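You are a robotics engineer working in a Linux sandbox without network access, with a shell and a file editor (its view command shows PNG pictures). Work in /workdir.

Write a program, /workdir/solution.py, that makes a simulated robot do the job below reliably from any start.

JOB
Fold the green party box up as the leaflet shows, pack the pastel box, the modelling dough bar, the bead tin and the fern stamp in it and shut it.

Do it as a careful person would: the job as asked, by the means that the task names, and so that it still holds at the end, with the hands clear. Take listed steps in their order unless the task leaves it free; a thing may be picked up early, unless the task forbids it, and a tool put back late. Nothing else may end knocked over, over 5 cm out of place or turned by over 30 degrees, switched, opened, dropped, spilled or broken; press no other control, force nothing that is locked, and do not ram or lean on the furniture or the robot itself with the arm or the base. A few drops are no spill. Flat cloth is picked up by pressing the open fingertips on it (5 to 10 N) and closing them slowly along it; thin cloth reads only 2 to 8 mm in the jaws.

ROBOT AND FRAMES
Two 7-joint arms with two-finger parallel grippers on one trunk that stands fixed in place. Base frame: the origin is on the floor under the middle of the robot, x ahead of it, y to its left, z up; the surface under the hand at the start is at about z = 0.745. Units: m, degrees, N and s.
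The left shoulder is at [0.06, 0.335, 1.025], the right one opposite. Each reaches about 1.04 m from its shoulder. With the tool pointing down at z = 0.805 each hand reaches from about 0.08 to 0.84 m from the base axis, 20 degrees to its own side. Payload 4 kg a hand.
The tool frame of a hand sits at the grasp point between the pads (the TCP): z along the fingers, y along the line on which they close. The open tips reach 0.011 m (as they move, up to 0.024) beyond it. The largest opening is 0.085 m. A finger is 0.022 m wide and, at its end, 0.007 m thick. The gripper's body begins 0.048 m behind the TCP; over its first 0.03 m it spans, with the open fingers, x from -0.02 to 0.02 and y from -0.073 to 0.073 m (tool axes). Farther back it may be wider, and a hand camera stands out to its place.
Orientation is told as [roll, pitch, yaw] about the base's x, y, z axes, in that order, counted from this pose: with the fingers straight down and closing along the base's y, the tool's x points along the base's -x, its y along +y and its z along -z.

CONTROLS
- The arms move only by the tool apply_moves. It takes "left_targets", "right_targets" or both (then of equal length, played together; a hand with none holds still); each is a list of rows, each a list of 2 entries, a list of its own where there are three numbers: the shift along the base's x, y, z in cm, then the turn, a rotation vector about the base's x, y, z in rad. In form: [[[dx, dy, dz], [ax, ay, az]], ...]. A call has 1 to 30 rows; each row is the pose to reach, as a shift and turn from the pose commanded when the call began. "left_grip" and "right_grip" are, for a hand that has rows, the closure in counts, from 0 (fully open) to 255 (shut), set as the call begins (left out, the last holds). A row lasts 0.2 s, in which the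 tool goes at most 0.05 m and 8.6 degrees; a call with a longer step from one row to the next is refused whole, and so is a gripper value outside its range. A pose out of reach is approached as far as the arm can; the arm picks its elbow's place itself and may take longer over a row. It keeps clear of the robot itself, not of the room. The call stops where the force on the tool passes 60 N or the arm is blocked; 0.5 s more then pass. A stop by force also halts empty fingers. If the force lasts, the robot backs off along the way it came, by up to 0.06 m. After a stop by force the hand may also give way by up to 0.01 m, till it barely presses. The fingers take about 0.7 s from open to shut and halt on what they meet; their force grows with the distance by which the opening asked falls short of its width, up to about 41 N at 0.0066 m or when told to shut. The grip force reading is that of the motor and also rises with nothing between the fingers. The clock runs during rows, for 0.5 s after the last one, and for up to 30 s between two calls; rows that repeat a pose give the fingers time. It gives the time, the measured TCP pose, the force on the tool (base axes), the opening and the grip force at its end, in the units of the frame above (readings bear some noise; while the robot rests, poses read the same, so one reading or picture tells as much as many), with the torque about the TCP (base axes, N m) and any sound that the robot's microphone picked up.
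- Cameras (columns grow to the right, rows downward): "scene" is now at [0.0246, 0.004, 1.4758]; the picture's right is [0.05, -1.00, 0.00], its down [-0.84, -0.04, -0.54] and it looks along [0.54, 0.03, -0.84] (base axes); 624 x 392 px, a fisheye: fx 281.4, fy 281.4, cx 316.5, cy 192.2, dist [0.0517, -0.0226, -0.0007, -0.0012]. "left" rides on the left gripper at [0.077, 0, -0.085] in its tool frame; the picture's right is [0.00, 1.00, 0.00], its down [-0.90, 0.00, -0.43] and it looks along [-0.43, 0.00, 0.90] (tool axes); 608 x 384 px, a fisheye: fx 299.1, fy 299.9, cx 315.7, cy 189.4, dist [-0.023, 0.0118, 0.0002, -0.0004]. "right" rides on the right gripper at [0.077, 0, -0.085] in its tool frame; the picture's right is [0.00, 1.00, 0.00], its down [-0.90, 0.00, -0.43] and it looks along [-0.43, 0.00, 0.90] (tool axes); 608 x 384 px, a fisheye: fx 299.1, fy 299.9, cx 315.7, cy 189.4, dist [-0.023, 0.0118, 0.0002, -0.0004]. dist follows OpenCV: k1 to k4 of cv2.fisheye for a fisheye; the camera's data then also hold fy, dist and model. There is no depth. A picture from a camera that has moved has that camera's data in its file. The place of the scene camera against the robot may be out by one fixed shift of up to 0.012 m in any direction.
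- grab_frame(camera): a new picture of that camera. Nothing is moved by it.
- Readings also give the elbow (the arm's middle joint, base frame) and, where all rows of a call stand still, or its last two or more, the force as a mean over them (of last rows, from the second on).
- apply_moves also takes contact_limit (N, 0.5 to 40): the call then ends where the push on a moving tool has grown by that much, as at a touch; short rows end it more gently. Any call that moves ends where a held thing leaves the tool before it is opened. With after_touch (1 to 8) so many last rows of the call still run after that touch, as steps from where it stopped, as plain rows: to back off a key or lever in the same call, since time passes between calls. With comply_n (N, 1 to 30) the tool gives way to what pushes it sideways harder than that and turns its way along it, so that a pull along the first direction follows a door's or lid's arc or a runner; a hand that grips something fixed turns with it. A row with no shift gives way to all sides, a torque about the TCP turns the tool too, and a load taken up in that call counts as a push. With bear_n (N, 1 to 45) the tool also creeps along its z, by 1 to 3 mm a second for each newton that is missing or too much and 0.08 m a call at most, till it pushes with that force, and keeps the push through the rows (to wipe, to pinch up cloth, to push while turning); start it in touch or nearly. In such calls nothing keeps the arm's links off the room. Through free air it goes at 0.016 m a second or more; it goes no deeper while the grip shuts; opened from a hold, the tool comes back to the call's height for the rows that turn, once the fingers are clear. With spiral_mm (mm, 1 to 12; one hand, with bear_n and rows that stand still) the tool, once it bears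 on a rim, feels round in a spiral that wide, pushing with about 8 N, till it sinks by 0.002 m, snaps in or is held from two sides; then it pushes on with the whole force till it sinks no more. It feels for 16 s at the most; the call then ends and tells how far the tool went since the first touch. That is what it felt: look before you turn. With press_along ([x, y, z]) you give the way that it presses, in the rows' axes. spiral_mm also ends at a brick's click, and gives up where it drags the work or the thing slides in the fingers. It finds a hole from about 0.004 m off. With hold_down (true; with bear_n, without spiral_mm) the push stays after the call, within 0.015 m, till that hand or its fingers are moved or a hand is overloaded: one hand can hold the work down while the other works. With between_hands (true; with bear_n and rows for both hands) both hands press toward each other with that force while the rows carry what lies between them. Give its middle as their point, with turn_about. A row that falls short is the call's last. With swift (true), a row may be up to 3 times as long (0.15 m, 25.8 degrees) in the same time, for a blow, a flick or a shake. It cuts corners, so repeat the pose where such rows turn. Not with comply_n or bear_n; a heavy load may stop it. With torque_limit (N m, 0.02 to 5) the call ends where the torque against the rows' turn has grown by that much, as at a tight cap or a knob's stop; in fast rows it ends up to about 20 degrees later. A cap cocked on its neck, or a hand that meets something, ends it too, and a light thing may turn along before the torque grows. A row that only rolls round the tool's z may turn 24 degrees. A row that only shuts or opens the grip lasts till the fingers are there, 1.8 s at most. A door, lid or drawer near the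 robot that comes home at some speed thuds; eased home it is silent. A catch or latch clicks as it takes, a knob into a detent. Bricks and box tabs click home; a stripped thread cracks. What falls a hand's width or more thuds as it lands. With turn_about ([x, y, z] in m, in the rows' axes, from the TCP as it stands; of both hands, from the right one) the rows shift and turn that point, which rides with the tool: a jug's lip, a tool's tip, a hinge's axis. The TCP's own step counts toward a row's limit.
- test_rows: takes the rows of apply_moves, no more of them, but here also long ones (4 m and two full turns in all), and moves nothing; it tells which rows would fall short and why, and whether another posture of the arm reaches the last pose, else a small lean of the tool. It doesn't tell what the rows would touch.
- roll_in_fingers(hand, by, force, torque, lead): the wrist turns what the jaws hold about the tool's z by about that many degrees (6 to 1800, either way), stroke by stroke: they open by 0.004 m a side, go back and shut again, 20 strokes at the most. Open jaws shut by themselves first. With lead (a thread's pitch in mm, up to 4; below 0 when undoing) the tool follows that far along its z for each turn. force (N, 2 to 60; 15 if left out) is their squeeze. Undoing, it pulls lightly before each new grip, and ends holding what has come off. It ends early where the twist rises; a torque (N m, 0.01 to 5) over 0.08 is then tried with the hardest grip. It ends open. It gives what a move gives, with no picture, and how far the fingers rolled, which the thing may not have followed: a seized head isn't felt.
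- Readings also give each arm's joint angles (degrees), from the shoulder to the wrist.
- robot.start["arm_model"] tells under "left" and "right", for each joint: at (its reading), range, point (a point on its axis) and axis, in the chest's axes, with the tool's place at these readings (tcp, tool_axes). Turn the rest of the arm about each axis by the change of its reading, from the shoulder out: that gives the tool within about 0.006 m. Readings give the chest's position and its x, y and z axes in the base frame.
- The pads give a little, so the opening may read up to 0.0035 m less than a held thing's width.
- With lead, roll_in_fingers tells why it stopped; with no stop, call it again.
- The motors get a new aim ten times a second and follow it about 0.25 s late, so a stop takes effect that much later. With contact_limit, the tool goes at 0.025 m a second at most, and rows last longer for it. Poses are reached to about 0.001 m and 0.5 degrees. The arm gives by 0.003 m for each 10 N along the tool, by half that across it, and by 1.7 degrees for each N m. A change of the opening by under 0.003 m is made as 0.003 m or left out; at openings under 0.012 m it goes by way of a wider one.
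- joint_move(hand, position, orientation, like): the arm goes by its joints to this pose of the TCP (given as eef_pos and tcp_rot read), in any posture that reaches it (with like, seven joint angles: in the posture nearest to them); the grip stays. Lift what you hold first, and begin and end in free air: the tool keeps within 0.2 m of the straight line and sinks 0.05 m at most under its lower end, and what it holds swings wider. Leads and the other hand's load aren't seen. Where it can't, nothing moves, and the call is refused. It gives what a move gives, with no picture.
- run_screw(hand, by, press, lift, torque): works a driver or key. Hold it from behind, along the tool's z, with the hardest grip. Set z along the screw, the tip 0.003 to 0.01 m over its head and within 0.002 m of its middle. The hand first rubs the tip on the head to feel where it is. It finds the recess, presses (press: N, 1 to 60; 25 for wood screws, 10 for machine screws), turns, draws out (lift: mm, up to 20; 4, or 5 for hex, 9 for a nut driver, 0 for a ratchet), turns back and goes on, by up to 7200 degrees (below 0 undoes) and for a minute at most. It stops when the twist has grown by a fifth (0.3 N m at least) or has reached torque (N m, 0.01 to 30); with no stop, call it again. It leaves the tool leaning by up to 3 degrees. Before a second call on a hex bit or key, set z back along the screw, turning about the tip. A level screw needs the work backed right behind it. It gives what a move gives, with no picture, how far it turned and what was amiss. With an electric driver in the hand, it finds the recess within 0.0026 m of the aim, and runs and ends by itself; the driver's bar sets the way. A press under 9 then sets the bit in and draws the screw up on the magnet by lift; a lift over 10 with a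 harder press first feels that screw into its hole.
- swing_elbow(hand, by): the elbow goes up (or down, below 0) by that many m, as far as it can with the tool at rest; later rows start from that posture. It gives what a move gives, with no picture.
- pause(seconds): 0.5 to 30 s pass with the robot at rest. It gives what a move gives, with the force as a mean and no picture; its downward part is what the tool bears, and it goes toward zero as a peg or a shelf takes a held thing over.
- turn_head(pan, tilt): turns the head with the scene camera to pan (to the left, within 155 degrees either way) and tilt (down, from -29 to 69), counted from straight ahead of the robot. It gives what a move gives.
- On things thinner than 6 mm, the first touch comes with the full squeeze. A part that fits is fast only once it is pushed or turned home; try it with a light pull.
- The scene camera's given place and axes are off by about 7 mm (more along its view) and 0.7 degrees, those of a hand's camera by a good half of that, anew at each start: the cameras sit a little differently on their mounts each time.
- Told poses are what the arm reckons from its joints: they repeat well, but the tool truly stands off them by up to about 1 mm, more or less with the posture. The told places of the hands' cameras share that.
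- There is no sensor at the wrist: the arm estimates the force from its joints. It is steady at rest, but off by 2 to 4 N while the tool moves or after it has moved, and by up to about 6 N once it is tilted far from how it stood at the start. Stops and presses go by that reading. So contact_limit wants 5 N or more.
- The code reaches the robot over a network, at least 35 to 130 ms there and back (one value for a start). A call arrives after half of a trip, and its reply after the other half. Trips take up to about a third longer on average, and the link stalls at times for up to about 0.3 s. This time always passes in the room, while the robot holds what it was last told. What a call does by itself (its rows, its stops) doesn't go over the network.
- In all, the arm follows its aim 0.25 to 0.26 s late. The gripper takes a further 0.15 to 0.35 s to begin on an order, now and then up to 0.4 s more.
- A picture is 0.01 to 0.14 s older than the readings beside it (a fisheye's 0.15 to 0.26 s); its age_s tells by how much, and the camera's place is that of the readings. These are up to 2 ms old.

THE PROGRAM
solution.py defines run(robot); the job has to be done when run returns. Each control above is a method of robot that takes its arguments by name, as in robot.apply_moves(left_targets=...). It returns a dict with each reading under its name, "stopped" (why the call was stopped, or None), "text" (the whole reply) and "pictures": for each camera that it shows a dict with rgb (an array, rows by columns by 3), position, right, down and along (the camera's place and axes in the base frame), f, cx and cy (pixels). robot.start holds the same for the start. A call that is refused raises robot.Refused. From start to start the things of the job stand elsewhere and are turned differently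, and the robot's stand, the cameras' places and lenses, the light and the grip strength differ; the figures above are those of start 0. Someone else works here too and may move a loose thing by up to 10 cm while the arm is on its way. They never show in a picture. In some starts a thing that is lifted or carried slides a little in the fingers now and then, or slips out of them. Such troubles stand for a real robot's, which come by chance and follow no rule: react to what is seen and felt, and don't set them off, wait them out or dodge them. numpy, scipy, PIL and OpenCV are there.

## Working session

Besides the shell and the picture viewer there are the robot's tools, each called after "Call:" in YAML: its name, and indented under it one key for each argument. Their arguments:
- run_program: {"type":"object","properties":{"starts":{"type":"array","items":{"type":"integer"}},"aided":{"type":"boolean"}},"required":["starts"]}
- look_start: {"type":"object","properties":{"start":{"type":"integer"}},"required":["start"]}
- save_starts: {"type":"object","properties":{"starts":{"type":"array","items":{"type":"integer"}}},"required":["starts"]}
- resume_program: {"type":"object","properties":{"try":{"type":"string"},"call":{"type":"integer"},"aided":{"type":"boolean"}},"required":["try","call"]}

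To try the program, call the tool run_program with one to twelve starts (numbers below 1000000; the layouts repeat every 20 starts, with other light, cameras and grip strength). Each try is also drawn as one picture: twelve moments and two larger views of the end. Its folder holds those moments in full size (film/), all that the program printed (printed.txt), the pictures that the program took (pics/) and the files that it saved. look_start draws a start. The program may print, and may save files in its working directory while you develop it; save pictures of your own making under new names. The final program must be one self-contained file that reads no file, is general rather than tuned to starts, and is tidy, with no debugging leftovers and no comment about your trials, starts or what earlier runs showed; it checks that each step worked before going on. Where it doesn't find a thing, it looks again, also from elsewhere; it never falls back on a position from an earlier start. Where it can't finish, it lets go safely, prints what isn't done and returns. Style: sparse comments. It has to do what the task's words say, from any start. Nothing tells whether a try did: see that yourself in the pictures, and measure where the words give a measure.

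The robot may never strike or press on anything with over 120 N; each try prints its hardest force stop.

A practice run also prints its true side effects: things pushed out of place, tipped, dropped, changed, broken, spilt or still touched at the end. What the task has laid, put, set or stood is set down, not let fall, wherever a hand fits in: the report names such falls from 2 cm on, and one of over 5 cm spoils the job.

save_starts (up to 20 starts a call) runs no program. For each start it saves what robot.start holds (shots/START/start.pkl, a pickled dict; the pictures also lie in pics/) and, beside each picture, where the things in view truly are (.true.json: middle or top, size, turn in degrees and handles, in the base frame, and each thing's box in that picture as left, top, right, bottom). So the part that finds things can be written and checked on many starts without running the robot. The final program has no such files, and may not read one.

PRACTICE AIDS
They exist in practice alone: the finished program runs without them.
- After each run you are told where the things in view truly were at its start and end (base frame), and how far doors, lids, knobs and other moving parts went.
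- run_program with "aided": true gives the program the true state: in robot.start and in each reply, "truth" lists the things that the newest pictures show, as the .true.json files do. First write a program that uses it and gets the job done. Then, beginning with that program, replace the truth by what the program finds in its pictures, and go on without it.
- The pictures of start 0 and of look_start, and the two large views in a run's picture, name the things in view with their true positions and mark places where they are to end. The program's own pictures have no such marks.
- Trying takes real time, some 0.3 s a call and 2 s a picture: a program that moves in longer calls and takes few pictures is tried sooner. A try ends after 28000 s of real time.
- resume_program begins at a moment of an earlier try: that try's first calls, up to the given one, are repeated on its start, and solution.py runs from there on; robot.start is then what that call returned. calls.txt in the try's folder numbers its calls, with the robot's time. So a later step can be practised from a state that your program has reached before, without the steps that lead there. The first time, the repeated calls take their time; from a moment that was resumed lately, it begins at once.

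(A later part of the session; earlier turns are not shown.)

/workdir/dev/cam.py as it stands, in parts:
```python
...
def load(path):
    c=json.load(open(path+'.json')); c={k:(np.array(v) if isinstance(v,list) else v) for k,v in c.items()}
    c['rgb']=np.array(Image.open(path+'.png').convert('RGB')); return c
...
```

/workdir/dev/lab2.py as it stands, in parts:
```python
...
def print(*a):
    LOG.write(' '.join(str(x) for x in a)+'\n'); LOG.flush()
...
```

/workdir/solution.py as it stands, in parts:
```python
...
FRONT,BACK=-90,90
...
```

```bash
cd /workdir && cat dev/geo.py && cat dev/iksim.py && cat dev/kin.py && cat dev/cam.py && cat L LL
```

```text
import sys,cv2
exec(open('/workdir/dev/lab2.py').read().replace("LOG=open('log.txt','w')","LOG=sys.stdout"))
from scipy.spatial import cKDTree
def sym(p): return p+[(-u,v) for u,v in p[::-1]]
def mir(p): return [(-u,v) for u,v in p]
P={'base':(None,None,sym([(98.3,-61.5),(98.3,61.5)])),
 'F':('base',((0,-61.5),(-1,0)),sym([(95,-119.5),(95,-61.5)])),
 'B':('base',((0,61.5),(1,0)),sym([(95,61.5),(95,120.5)])),
 'L':('B',((0,120.5),(1,0)),sym([(87.3,120.5),(87.3,240.5)])),
 'T':('L',((0,240.5),(1,0)),sym([(82,240.5),(82,275),(77,287),(65,292)]))}
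for s,k in(('r',1),('l',-1)):
    m=(lambda p:p) if k>0 else mir
    ear=[(95,64),(152,64),(152,101),(128,115),(95,117)]
    P[s+'be']=('B',((95*k,0),(0,-k)),m(ear)); P[s+'fe']=('F',((95*k,0),(0,-k)),m([(u,-v) for u,v in ear]))
    P[s+'o']=('base',((98.3*k,0),(0,-k)),m([(98.3,-61.5),(157.5,-61.5),(157.5,61.5),(98.3,61.5)]))
    P[s+'t']=(s+'o',((157.5*k,0),(0,-k)),m([(157.5,-58),(164.7,-58),(164.7,58),(157.5,58)]))
    P[s+'i']=(s+'t',((164.7*k,0),(0,-k)),m([(164.7,-58),(221,-55),(221,55),(164.7,58)]))
    P[s+'w']=('L',((87.3*k,0),(0,-k)),m([(87.3,122),(100,126),(112,136),(125,154),(136,175),(136,214),(87.3,231)]))
def frames(A):
    T={}
    for n,(par,h,poly) in P.items():
        if par is None: T[n]=(np.eye(3),np.array([0,0,1.5])); continue
        R,t=T[par]; o=np.array([*h[0],0.]); D=rot([*h[1],0],A.get(n,0))
        T[n]=(R@D,R@(o-D@o)+t)
    return T
def box(x0,x1,y0,y1,z0,z1,d=3):
    g=np.stack(np.meshgrid(*[np.linspace(a,b,max(2,int((b-a)/d)+1)) for a,b in((x0,x1),(y0,y1),(z0,z1))]),-1).reshape(-1,3)
    return g[(g==g.min(0)).any(1)|(g==g.max(0)).any(1)]
def link(a,b,r,hx):
    return np.vstack([box(-hx,hx,y-r,y+r,z-r*.7,z+r*.7,4) for y,z in np.linspace(a,b,12)])
def tipz(w): return np.interp(w,[0,20,42,64,85],[24,23.8,22,17.8,11])
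def gripper(w):
    t=tipz(w); h=w/2; parts={}
    ky,kz=np.interp(w,[0,42,85],[56,62,63]),np.interp(w,[0,42,85],[-66,-72,-78])
    for k in(1,-1):
        f=lambda g:g*[1,k,1]
        parts['pad%+d'%k]=f(box(-11,11,h,h+6.5,t-37,t,2))
        parts['fing%+d'%k]=f(np.vstack([box(-8,8,h+6.5,h+13,t-40,t-6),box(-13,13,h+2,h+31,t-54,t-44)]))
        parts['knu%+d'%k]=f(np.vstack([link((h+25,t-50),(ky,kz),7,13),link((h+7,t-48),(12,-75),5,13),link((ky,kz),(32,-90),7,13),link(((h+7)*.7+3.6,(t-48)*.7-22),(12,-75),5,19)]))
    a=np.linspace(0,6.28,48)
    cyl=lambda r,z0,z1:np.array([(r*np.cos(q),r*np.sin(q),z) for q in a for z in np.arange(z0,z1,6)])
    parts['palm']=box(-19,19,-36,36,-95,-50,5)
    parts['body']=np.vstack([cyl(37,-150,-95),cyl(47,-330,-150)])
    parts['cam']=np.vstack([box(66,96,-14,14,-116,-87),box(36,70,-12,12,-125,-112)]); parts['block']=box(-57,-32,-16,16,-135,-84)
    return parts
def world(pose,w): return {n:g@pose[1].T+pose[0] for n,g in gripper(w).items()}
def bp(q,R,off=(0,0,24)): return np.array(q,float)-R@np.array(off,float),R
def pdist(pts,poly):
    poly=np.array(poly,float); q=pts[:,:2]; d=np.full(len(q),1e9); ins=np.zeros(len(q),bool)
    for a,b in zip(poly,np.roll(poly,-1,0)):
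        e=b-a; t=np.clip((q-a)@e/(e@e),0,1); d=np.minimum(d,np.linalg.norm(q-a-t[:,None]*e,axis=1))
        ins^=((a[1]>q[:,1])!=(b[1]>q[:,1]))&(q[:,0]<a[0]+(q[:,1]-a[1])*e[0]/(e[1]+1e-12))
    z=np.abs(pts[:,2])-1.5
    return np.where(ins,z,np.hypot(d,np.maximum(z,0)))
FR=[Frame(.45,.13,-90),Frame(.45,.25,-90),Frame(.45,.33,-75)]
def chk(tag,A,lim=6,sw=40,**hands):
    T=frames(A); out=[]; W={}
    for h,(pose,w) in hands.items():
        W[h]=world(pose,w); s=[]
        for n,(R,t) in T.items():
            d={k:pdist((g-t)@R,P[n][2]).min() for k,g in W[h].items()}
            s+=[f'{n}/{k}:{v:.0f}' for k,v in d.items() if v<lim and not(n=='base' and k[:3] in('pad','fin'))]
        s+=[f'table/{k}:{g[:,2].min():.0f}' for k,g in W[h].items() if g[:,2].min()<lim+3 and k[:3] not in('pad','fin')]
        for F in FR:
            wp=(F.p(pose[0]),F.R@pose[1]); q,_=posture(h,wp,sw); n=np.linalg.norm(wp[0]-.3095*wp[1][:,2]-shoulder(h))
            if n>.728 or q[3]>142 or q[5]>113 or abs(q[6])>170: s.append(f'[y{F.o[1]} d={n:.3f} q4={q[3]:.0f} q6={q[5]:.0f} q7={q[6]:.0f}]')
        out.append(h[0]+': '+' '.join(s))
    if len(W)==2:
        a,b=[np.vstack(list(x.values())) for x in W.values()]; out.append('hands %.0f'%cKDTree(a).query(b)[0].min())
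    print(tag,'|',' | '.join(out))
def draw(A,views=((0,89),(0,5),(90,5),(-35,30)),s=1.1,size=400,centre=(0,0,70),**hands):
    T=frames(A); ims=[]
    for az,el in views:
        V=(rot([0,0,1],az)@rot([1,0,0],90-el)).T; im=np.full((size,size,3),255,np.uint8)
        pr=lambda X:(((X-centre)@V.T)[:,:2]*[s,-s]+size/2).astype(np.int32)
        for (h,(pose,w)),c in zip(hands.items(),((200,60,60),(60,60,200))):
            for g in world(pose,w).values():
                for x,y in pr(g):
                    if 0<=x<size and 0<=y<size: im[y,x]=c
        for n,(R,t) in T.items(): cv2.polylines(im,[pr(np.c_[P[n][2],np.zeros(len(P[n][2]))]@R.T+t)],True,(0,140,0),1,cv2.LINE_AA)
        ims.append(im)
    return np.hstack(ims)
S=(-11,0,24); O=(0,0,11)
import numpy as np
from scipy.spatial.transform import Rotation as Rot
def _r(ax,d):
    c,s=np.cos(np.radians(d)),np.sin(np.radians(d))
    return np.array([[c,-s,0],[s,c,0],[0,0,1]]) if ax=='z' else np.array([[c,0,s],[0,1,0],[-s,0,c]])
def fk(h,q):
    k=1 if h=='left' else -1; sg=np.array([-k,1,k,1,k,1,k]); R=np.eye(3); p=np.array([.06,.335*k,1.025]); ax=[];pt=[]
    for i,(a,l) in enumerate(zip('zyzyzyz',(0,0,.4208,0,.3144,0,.3095))):
        ax.append(R[:,2 if a=='z' else 1]*sg[i]); pt.append(p.copy()); R=R@_r(a,sg[i]*q[i]); p=p+R[:,2]*l
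    J=np.array([np.r_[np.cross(a,p-o),a] for a,o in zip(ax,pt)]).T
    return p,R@np.diag([-1,-1,1]),J,pt[3],pt[5]
def swiv(h,q):
    k=1 if h=='left' else -1; p,R,J,e,w=fk(h,q); s=np.array([.06,.335*k,1.025]); d=(w-s)/np.linalg.norm(w-s)
    out=np.cross([0,0,k],d); out/=np.linalg.norm(out); up=np.cross(d,out)*k
    return np.degrees(np.arctan2((e-s)@out,(e-s)@up))
def follow(h,q,poses,W=np.ones(7),n=4):
    q=np.array(q,float); out=[]
    for P,R in poses:
        p0,R0=fk(h,q)[:2]; rv=Rot.from_matrix(R@R0.T).as_rotvec(); m=int(max(1,np.linalg.norm(P-p0)/.01,np.linalg.norm(rv)/.04))
        for j in range(1,m+1):
            for it in range(2):
                p,Ra,J=fk(h,q)[:3]
                e=np.r_[p0+(P-p0)*j/m-p,Rot.from_matrix(Rot.from_rotvec(rv*j/m).as_matrix()@R0@Ra.T).as_rotvec()]
                q=q+np.degrees(W*(J.T@np.linalg.solve(J*W@J.T+1e-5*np.eye(6),e)))
        out.append(q.copy())
    return out
import numpy as np, pickle
from scipy.spatial.transform import Rotation as Rot
_S=pickle.load(open('/workdir/shots/8/start.pkl','rb'))
CH=np.array(_S['chest position'])
def fk(h,q):
    m=_S['arm_model'][h]; R=np.eye(3); t=np.zeros(3); P=[];A=[]
    for a,p,q0,qq in zip(m['axis'],m['point'],m['at'],q):
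        a=R@np.array(a); p=R@np.array(p)+t; a/=np.linalg.norm(a); P.append(p+CH);A.append(a)
        D=Rot.from_rotvec(a*np.radians(qq-q0)).as_matrix(); R=D@R; t=D@(t-p)+p
    return R@np.array(m['tcp'])+t+CH, R@np.array(m['tool_axes']).T, np.array(P), np.array(A)
if __name__=='__main__':
    np.set_printoptions(precision=4,suppress=True)
    for h in('left','right'):
        p,R,P,A=fk(h,np.zeros(7)); print(h,p,R,P,A,sep='\n')
    print(fk('left',[3.5, 13.0, -24.3, 86.4, 5.4, 81.8, 152.0])[:2])
    print(fk('left',[27,47,26,100,-30,40,9])[2]); print(fk('right',[53,44,-8,78,7,58,124])[2])
import numpy as np, json, cv2
from PIL import Image
def load(path):
    c=json.load(open(path+'.json')); c={k:(np.array(v) if isinstance(v,list) else v) for k,v in c.items()}
    c['rgb']=np.array(Image.open(path+'.png').convert('RGB')); return c
def project(c,P):
    d=np.asarray(P,float)-c['position']
    x=d@c['right']; y=d@c['down']; z=d@c['along']
    r=np.hypot(x,y)+1e-12; t=np.arctan2(r,z); k=c['dist']; t2=t*t
    td=t*(1+t2*(k[0]+t2*(k[1]+t2*(k[2]+t2*k[3]))))
    return np.stack([c['cx']+c['f']*td*x/r, c['cy']+c['fy']*td*y/r],-1)
#!/bin/bash
d=$(ls -d /workdir/runs/*/ | sort -V | tail -${1:-1} | head -1); echo $d; cut -c1-${2:-330} $d/log.txt
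#!/bin/bash
./L | sed 's/tilt0//; s/ [lr][fb]e=90//g; s/ [lr][oti]=\(8[4-9]\|9[0-6]\)//g' | cut -c1-200
```

```bash
cd /workdir && cat dev/tops.py && cat dev/layouts.json | head -c 1500 && ls shots/4 shots/4/pics && python3 -c "
import json
d=json.load(open('shots/4/pics/000_scene.true.json'))
for t in (d if isinstance(d,list) else d.get('things',d)): print(t)
" | cut -c1-330; cat shots/4/pics/000_scene.json
```

```text
import sys,pickle; sys.path.insert(0,'dev')
from cam import *
s=230
y,x=np.meshgrid(np.arange(0.95,-0.75,-1/s),np.arange(1.15,-0.02,-1/s))
ims=[]
for n in range(20):
    c=pickle.load(open(f'shots/{n}/start.pkl','rb'))['pictures']['scene']
    px=project(c,np.stack([x,y,0*x+0.746],-1)).astype(np.float32)
    im=cv2.remap(c['rgb'],px[...,0],px[...,1],cv2.INTER_LINEAR)
    P=lambda X,Y:(int((0.95-Y)*s),int((1.15-X)*s))
    for X in np.arange(0.1,1.1,0.1):
        for Y in np.arange(-0.7,0.95,0.1): cv2.circle(im,P(X,Y),1 if abs(Y)>0.01 else 2,(255,0,0),-1)
    for Y in(0.335,-0.335): cv2.circle(im,P(0.06,Y),4,(0,0,255),-1); cv2.circle(im,P(0.06,Y),int(0.73*s),(0,0,255),1)
    cv2.putText(im,str(n),(4,20),0,0.7,(255,255,0),2)
    ims.append(im)
Image.fromarray(np.vstack([np.hstack(ims[i:i+4]) for i in range(0,20,4)])).save('pics/a.png')
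{"0": {"green party box": [[0.465, 0.229], -112.0], "pastel box": [[0.576, -0.27], 160.0], "modelling dough bar": [[0.492, -0.237], 153.0], "bead tin": [[0.615, -0.185], 152.0], "fern stamp": [[0.529, -0.149], 163.0], "party favours board": [[0.559, -0.203], 157.0]}, "1": {"green party box": [[0.525, 0.122], -31.0], "pastel box": [[0.519, -0.328], -174.0], "modelling dough bar": [[0.43, -0.336], 179.0], "bead tin": [[0.517, -0.235], 178.0], "fern stamp": [[0.424, -0.24], -171.0], "party favours board": [[0.474, -0.275], -177.0]}, "2": {"green party box": [[0.482, 0.126], -30.0], "pastel box": [[0.468, -0.28], 52.0], "modelling dough bar": [[0.525, -0.21], 45.0], "bead tin": [[0.536, -0.343], 44.0], "fern stamp": [[0.598, -0.273], 55.0], "party favours board": [[0.537, -0.284], 49.0]}, "3": {"green party box": [[0.486, 0.32], -170.0], "pastel box": [[0.494, -0.185], 115.0], "modelling dough bar": [[0.458, -0.102], 108.0], "bead tin": [[0.582, -0.153], 107.0], "fern stamp": [[0.547, -0.067], 118.0], "party favours board": [[0.53, -0.125], 112.0]}, "4": {"green party box": [[0.412, 0.331], -67.0], "pastel box": [[0.579, -0.038], -141.0], "modelling dough bar": [[0.508, -0.093], -148.0], "bead tin": [[0.527, 0.039], -149.0], "fern stamp": [[0.452, -0.015], -138.0], "party favours board": [[0.513, -0.018], -144.0]}, "5": {"green party box": [[0.573, 0.339], -87.0], "pastel box": [[0.65, -0.081], -51.0], "modelling dough bar": [[0.705, -0.153], -58.0], "bead tin": [[0.573, -0.133],shots/4:
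pics
start.pkl

shots/4/pics:
000_left.json
000_left.png
000_left.true.json
000_right.json
000_right.png
000_right.true.json
000_scene.json
000_scene.png
000_scene.true.json
{'name': 'green party box', 'centre': [0.412, 0.331, 0.746], 'size': [0.196, 0.123, 0.003], 'yaw': -67.0, 'tilt': 0, 'foot_top_z': [0.745, 0.748], 'box': [227, 249, 296, 288]}
{'name': 'pastel box', 'centre': [0.579, -0.038, 0.762], 'size': [0.072, 0.048, 0.017], 'yaw': -141.0, 'tilt': 0, 'foot_top_z': [0.754, 0.771], 'box': [385, 256, 405, 270]}
{'name': 'green party box inside', 'top': [0.415, 0.333, 0.748], 'size': [0.152, 0.096], 'yaw': -67.0}
{'name': 'modelling dough bar', 'centre': [0.508, -0.093, 0.763], 'size': [0.066, 0.032, 0.018], 'yaw': -148.0, 'tilt': 0, 'foot_top_z': [0.754, 0.772], 'box': [402, 281, 416, 293]}
{'name': 'bead tin', 'centre': [0.527, 0.039, 0.762], 'size': [0.056, 0.04, 0.017], 'yaw': -149.0, 'tilt': 0, 'foot_top_z': [0.754, 0.771], 'box': [357, 254, 375, 273]}
{'name': 'fern stamp', 'centre': [0.452, -0.015, 0.763], 'size': [0.044, 0.03, 0.018], 'yaw': -138.0, 'tilt': 0, 'foot_top_z': [0.754, 0.772], 'box': [368, 280, 387, 299]}
{'name': 'party favours board', 'centre': [0.513, -0.018, 0.749], 'size': [0.19, 0.21, 0.009], 'yaw': -144.0, 'tilt': 0, 'foot_top_z': [0.745, 0.754], 'box': [338, 248, 428, 313]}
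{'name': 'green party box back wall', 'centre': [0.496, 0.366, 0.746], 'moves': 'turns', 'axis': [0.38, -0.92, 0.0], 'pivot': [0.468, 0.355, 0.746], 'now': -0.0, 'shut_open': [90.0, 0.0], 'box': [234, 235, 294, 252]}
{'name': 'green party box lid', 'centre': [0.578, 0.4, 0.746], 'moves': 'turns', 'axis': [0.38, -0.92, 0.0], 'pivot': [0.523, 0.377, 0.746], 'now': 0.0, 'shut_open': [90.0, 0.0], 'box': [240, 210, 293, 237]}
{'name': 'green party box left back ear', 'centre': [0.448, 0.478, 0.746], 'handles': [[0.436, 0.497, 0.746]], 'moves': 'turns', 'axis': [0.92, 0.38, 0.0], 'pivot': [0.46, 0.454, 0.746], 'now': 0.0, 'shut_open': [90.0, 0.0], 'box': [218, 236, 238, 251]}
{'name': 'green party box left lid wing', 'centre': [0.538, 0.501, 0.746], 'handles': [[0.542, 0.525, 0.746]], 'moves': 'turns', 'axis': [0.92, 0.38, 0.0], 'pivot': [0.543, 0.48, 0.746], 'now': 0.0, 'shut_open': [90.0, 0.0], 'box': [229, 212, 245, 237]}
{'name': 'green party box left outer wall', 'centre': [0.363, 0.449, 0.746], 'moves': 'turns', 'axis': [0.92, 0.38, 0.0], 'pivot': [0.374, 0.422, 0.746], 'now': 0.0, 'shut_open': [90.0, 0.0], 'box': [208, 250, 236, 286]}
{'name': 'green party box right back ear', 'centre': [0.541, 0.252, 0.746], 'handles': [[0.546, 0.23, 0.746]], 'moves': 'turns', 'axis': [-0.92, -0.38, 0.0], 'pivot': [0.533, 0.278, 0.746], 'now': 0.0, 'shut_open': [90.0, 0.0], 'box': [294, 236, 311, 250]}
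{'name': 'green party box right lid wing', 'centre': [0.621, 0.3, 0.746], 'handles': [[0.641, 0.286, 0.746]], 'moves': 'turns', 'axis': [-0.92, -0.38, 0.0], 'pivot': [0.61, 0.319, 0.746], 'now': 0.0, 'shut_open': [90.0, 0.0], 'box': [291, 211, 306, 236]}
{'name': 'green party box left wall top', 'centre': [0.35, 0.48, 0.746], 'moves': 'turns', 'axis': [0.92, 0.38, 0.0], 'pivot': [0.351, 0.476, 0.746], 'now': 0.0, 'shut_open': [90.0, 0.0], 'box': [206, 251, 218, 283]}
{'name': 'green party box right inner wall', 'centre': [0.486, 0.153, 0.746], 'handles': [[0.494, 0.133, 0.746]], 'moves': 'turns', 'axis': [-0.92, -0.38, 0.0], 'pivot': [0.474, 0.179, 0.746], 'now': 0.0, 'shut_open': [90.0, 0.0], 'box': [315, 251, 337, 284]}
{"position": [0.0355, 0.0339, 1.4977], "right": [0.3468, -0.9379, 0.0], "down": [-0.6412, -0.2371, -0.7299], "along": [0.6846, 0.2531, -0.6836], "f": 281.4, "cx": 316.5, "cy": 192.2, "fy": 281.4, "dist": [0.0517, -0.0226, -0.0007, -0.0012], "model": "fisheye", "age_s": 0.224}
```

View /workdir/shots/4/pics/000_scene.png

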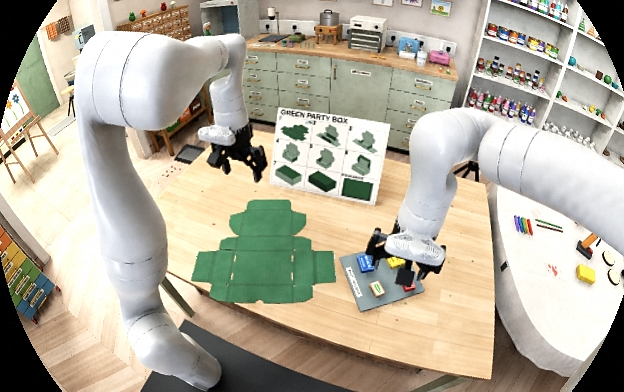

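```bash
cd /workdir && python3 dev/tops.py && python3 -c "
import json
L=json.load(open('dev/layouts.json'))
for k,v in L.items(): print(k, v['green party box'], v.get('party favours board'))
"
```

```text
0 [[0.465, 0.229], -112.0] [[0.559, -0.203], 157.0]
1 [[0.525, 0.122], -31.0] [[0.474, -0.275], -177.0]
2 [[0.482, 0.126], -30.0] [[0.537, -0.284], 49.0]
3 [[0.486, 0.32], -170.0] [[0.53, -0.125], 112.0]
4 [[0.412, 0.331], -67.0] [[0.513, -0.018], -144.0]
5 [[0.573, 0.339], -87.0] None
6 [[0.497, 0.204], -79.0] [[0.587, -0.149], -149.0]
7 [[0.538, 0.245], -124.0] [[0.499, -0.248], -89.0]
8 [[0.525, 0.24], -97.0] [[0.615, -0.11], 78.0]
9 [[0.412, 0.221], -91.0] [[0.42, -0.15], -138.0]
10 [[0.398, 0.319], -59.0] [[0.49, -0.122], -83.0]
11 [[0.397, 0.294], -100.0] None
12 [[0.413, 0.293], 1.0] [[0.481, -0.088], -172.0]
13 [[0.448, 0.198], -56.0] [[0.385, -0.2], 97.0]
14 [[0.389, 0.16], -105.0] [[0.53, -0.141], -117.0]
15 [[0.41, 0.113], -151.0] [[0.479, -0.305], -164.0]
16 [[0.521, 0.26], -128.0] [[0.495, -0.177], -175.0]
17 [[0.392, 0.129], -85.0] [[0.442, -0.234], -106.0]
18 [[0.466, 0.207], -107.0] [[0.523, -0.289], 159.0]
19 [[0.453, 0.192], -84.0] None
```

View /workdir/pics/a.png

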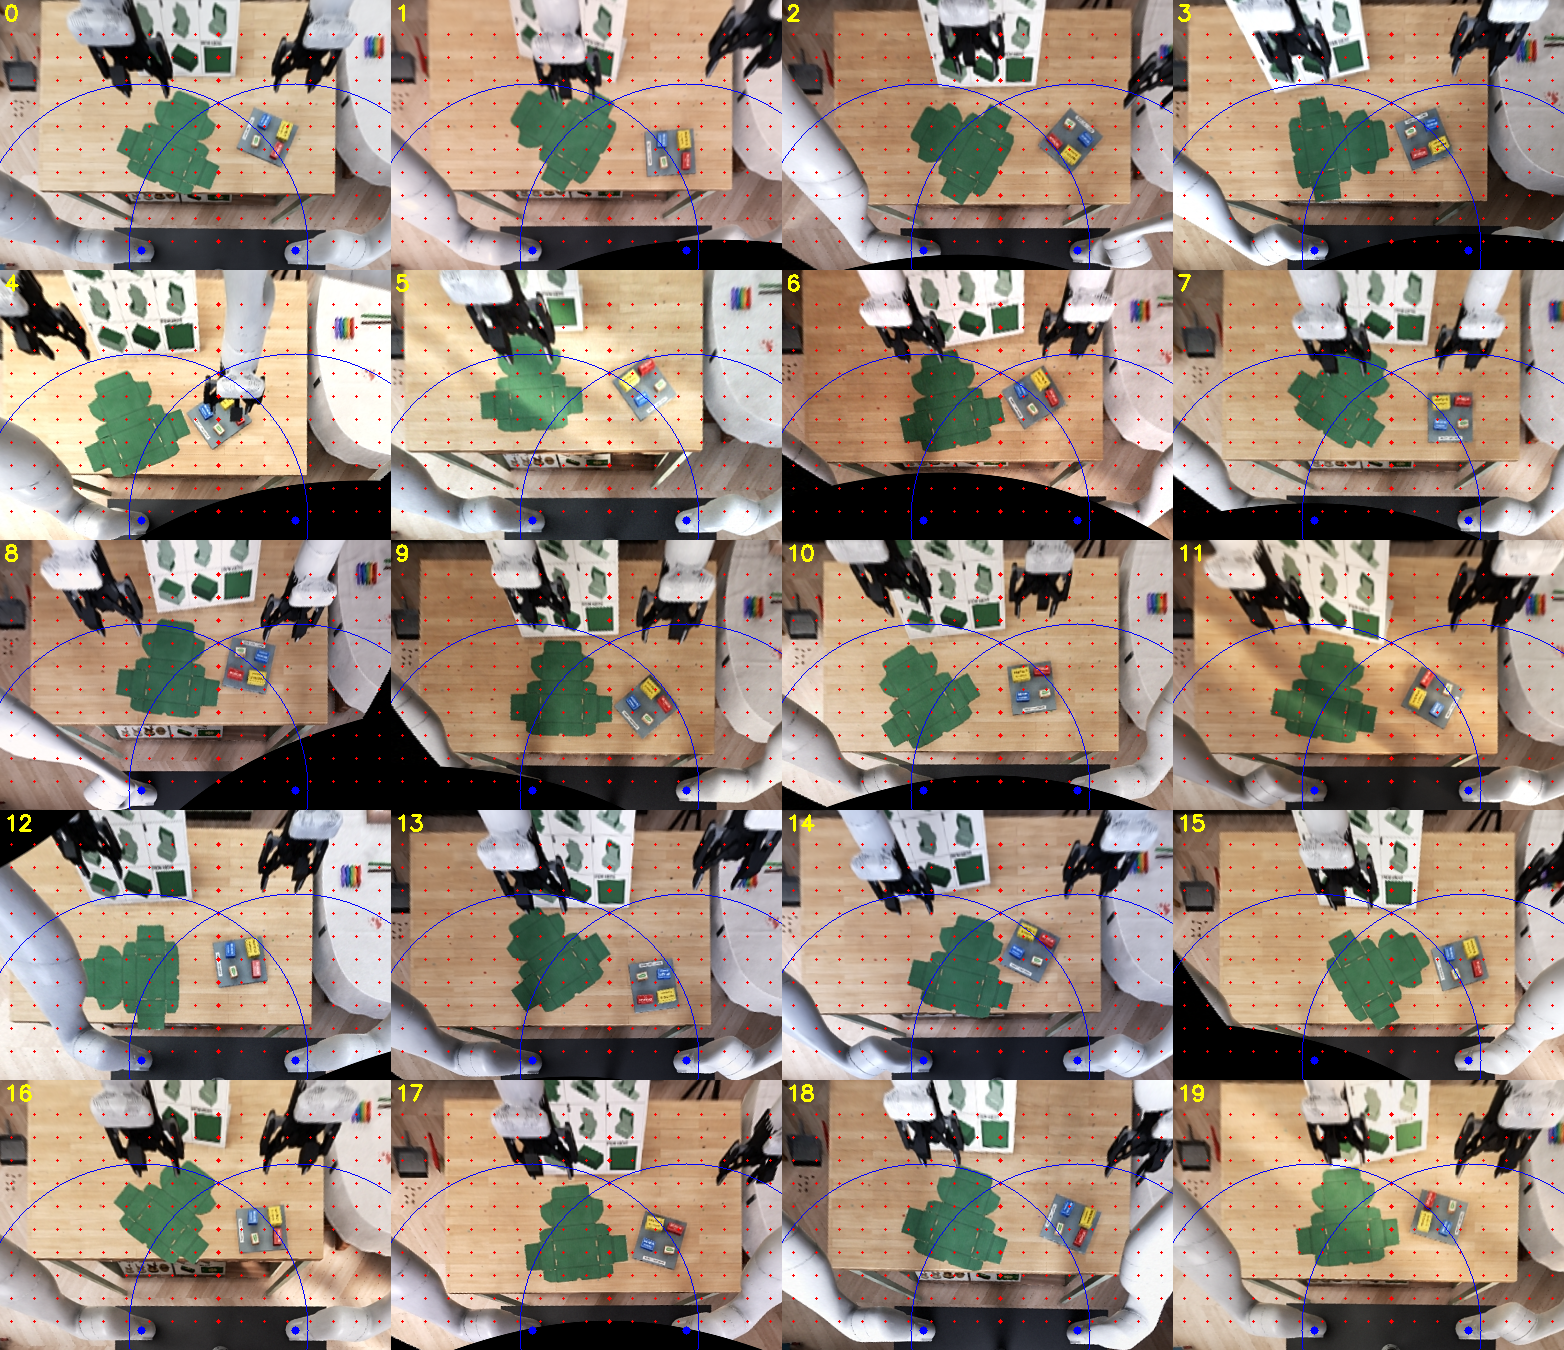

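```bash
cd /workdir
python3 - <<'E'
import json,glob,pickle
names=set();zs=set()
for n in range(20):
    for c in('scene','left','right'):
        d=json.load(open(f'shots/{n}/pics/000_{c}.true.json'))
        d=d if isinstance(d,list) else d.get('things',d)
        for t in d:
            if not t['name'].startswith('green party box '): names.add(t['name'])
            if t['name']=='green party box': zs.add(tuple(t['foot_top_z']))
    S=pickle.load(open(f'shots/{n}/start.pkl','rb'))
    print(n,S['left_eef_pos'],S['right_eef_pos'],S['chest position'],S['head pan, tilt'],[round(S['pictures'][c]['f']) for c in('scene','left','right')])
print(names,zs)
E
ls runs/041_start19/pics runs/044_start19/pics runs/039_start19/pics | head -70
```

```text
0 [0.4238, 0.1781, 1.0815] [0.5061, -0.1988, 1.0146] [-0.0001, -0.0001, 1.0248] [2.8, 57.2] [281, 299, 299]
1 [0.4501, 0.0928, 1.0384] [0.466, -0.2801, 1.0866] [0.0002, -0.0001, 1.0249] [15.2, 48.8] [281, 299, 299]
2 [0.5379, 0.0766, 1.0366] [0.4184, -0.3476, 1.0695] [-0.0, 0.0001, 1.0247] [-6.1, 50.0] [281, 299, 299]
3 [0.4916, 0.2314, 1.049] [0.5085, -0.191, 1.0471] [-0.0001, 0.0001, 1.0248] [12.3, 45.6] [281, 299, 299]
4 [0.4903, 0.391, 1.04] [0.3752, -0.0333, 1.0076] [0.0, -0.0001, 1.0246] [20.3, 43.1] [281, 299, 299]
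5 [0.4205, 0.1866, 1.0781] [0.4349, -0.6192, 1.0382] [-0.0, 0.0, 1.0249] [2.6, 68.8] [281, 299, 299]
6 [0.505, 0.1995, 1.0273] [0.5117, -0.1824, 1.0263] [0.0002, -0.0001, 1.0249] [-9.9, 35.4] [281, 299, 299]
7 [0.4453, 0.1148, 1.0367] [0.5055, -0.1986, 0.9809] [0.0, 0.0001, 1.0247] [-12.2, 45.3] [281, 299, 299]
8 [0.463, 0.2844, 1.0615] [0.5212, -0.1551, 0.9797] [-0.0001, 0.0001, 1.0248] [36.4, 47.0] [281, 299, 299]
9 [0.5158, 0.1707, 1.0043] [0.4369, -0.1452, 1.0502] [0.0, 0.0, 1.0248] [-24.2, 52.2] [281, 299, 299]
10 [0.489, 0.2368, 1.0716] [0.536, -0.087, 1.0181] [0.0001, 0.0, 1.0248] [-1.7, 43.6] [281, 299, 299]
11 [0.4695, 0.2735, 1.028] [0.4216, -0.1835, 1.0849] [-0.0001, 0.0002, 1.0249] [-3.5, 55.0] [281, 299, 299]
12 [0.5682, 0.3449, 0.9849] [0.5208, -0.154, 0.9987] [0.0001, -0.0, 1.0248] [35.5, 68.2] [281, 299, 299]
13 [0.4352, 0.1463, 1.0537] [0.4725, -0.2683, 1.0735] [0.0001, 0.0, 1.0249] [-5.7, 53.6] [281, 299, 299]
14 [0.4894, 0.2366, 0.985] [0.489, -0.2366, 1.0279] [0.0001, 0.0001, 1.0248] [3.6, 57.4] [281, 299, 299]
15 [0.4526, 0.0815, 1.0437] [0.4477, -0.3951, 1.0584] [-0.0001, 0.0, 1.0248] [-27.3, 51.5] [281, 299, 299]
16 [0.4303, 0.1613, 1.0693] [0.4341, -0.1521, 1.0727] [0.0001, -0.0001, 1.0249] [4.0, 56.4] [281, 299, 299]
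17 [0.44, 0.1321, 1.0661] [0.4917, -0.3892, 0.9897] [-0.0, -0.0, 1.0248] [-0.2, 45.1] [281, 299, 299]
18 [0.5154, 0.1718, 1.0027] [0.5187, -0.352, 0.9801] [-0.0, -0.0, 1.0248] [-9.7, 60.4] [281, 299, 299]
19 [0.5261, 0.1363, 0.9943] [0.4126, -0.2022, 1.0813] [-0.0001, 0.0002, 1.0248] [5.4, 57.6] [281, 299, 299]
{'modelling dough bar', 'fern stamp', 'green party box', 'bead tin', 'party favours board', 'pastel box', 'party box leaflet'} {(0.745, 0.748)}
runs/039_start19/pics:
093_scene.json
093_scene.png
094_scene.json
094_scene.png
097_left.json
097_left.png
127_right.json
127_right.png
161_left.json
161_left.png
190_left.json
190_left.png

runs/041_start19/pics:
194_left.json
194_left.png
195_left.json
195_left.png
215_right.json
215_right.png
243_right.json
243_right.png

runs/044_start19/pics:
253_right.json
253_right.png
265_scene.json
265_scene.png
282_scene.json
282_scene.png
287_scene.json
287_scene.png
299_scene.json
299_scene.png
309_scene.json
309_scene.png
315_scene.json
315_scene.png
316_scene.json
316_scene.png
337_scene.json
337_scene.png
```

```bash
cd /workdir && python3 - <<'E'
import json,glob,pickle
for n in range(20):
    for c in('scene','left','right'):
        d=json.load(open(f'shots/{n}/pics/000_{c}.true.json'))
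        d=d if isinstance(d,list) else d.get('things',d)
        t=[t for t in d if t['name']=='party box leaflet']
        if t: print(n,c,{k:v for k,v in t[0].items() if k not in('name','box')}); break
from PIL import Image
fs=['039_start19/pics/093_scene','039_start19/pics/097_left','039_start19/pics/127_right','039_start19/pics/161_left','041_start19/pics/215_right','041_start19/pics/243_right','044_start19/pics/265_scene','044_start19/pics/337_scene']
W=Image.new('RGB',(1248,392*4))
for i,f in enumerate(fs): W.paste(Image.open('runs/'+f+'.png'),(624*(i%2),392*(i//2)))
W.save('pics/a.png')
E
```

```text
12 scene {'centre': [0.827, 0.334, 0.878], 'size': [0.42, 0.193, 0.265], 'yaw': -86.0, 'tilt': 0, 'foot_top_z': [0.745, 1.01]}
```

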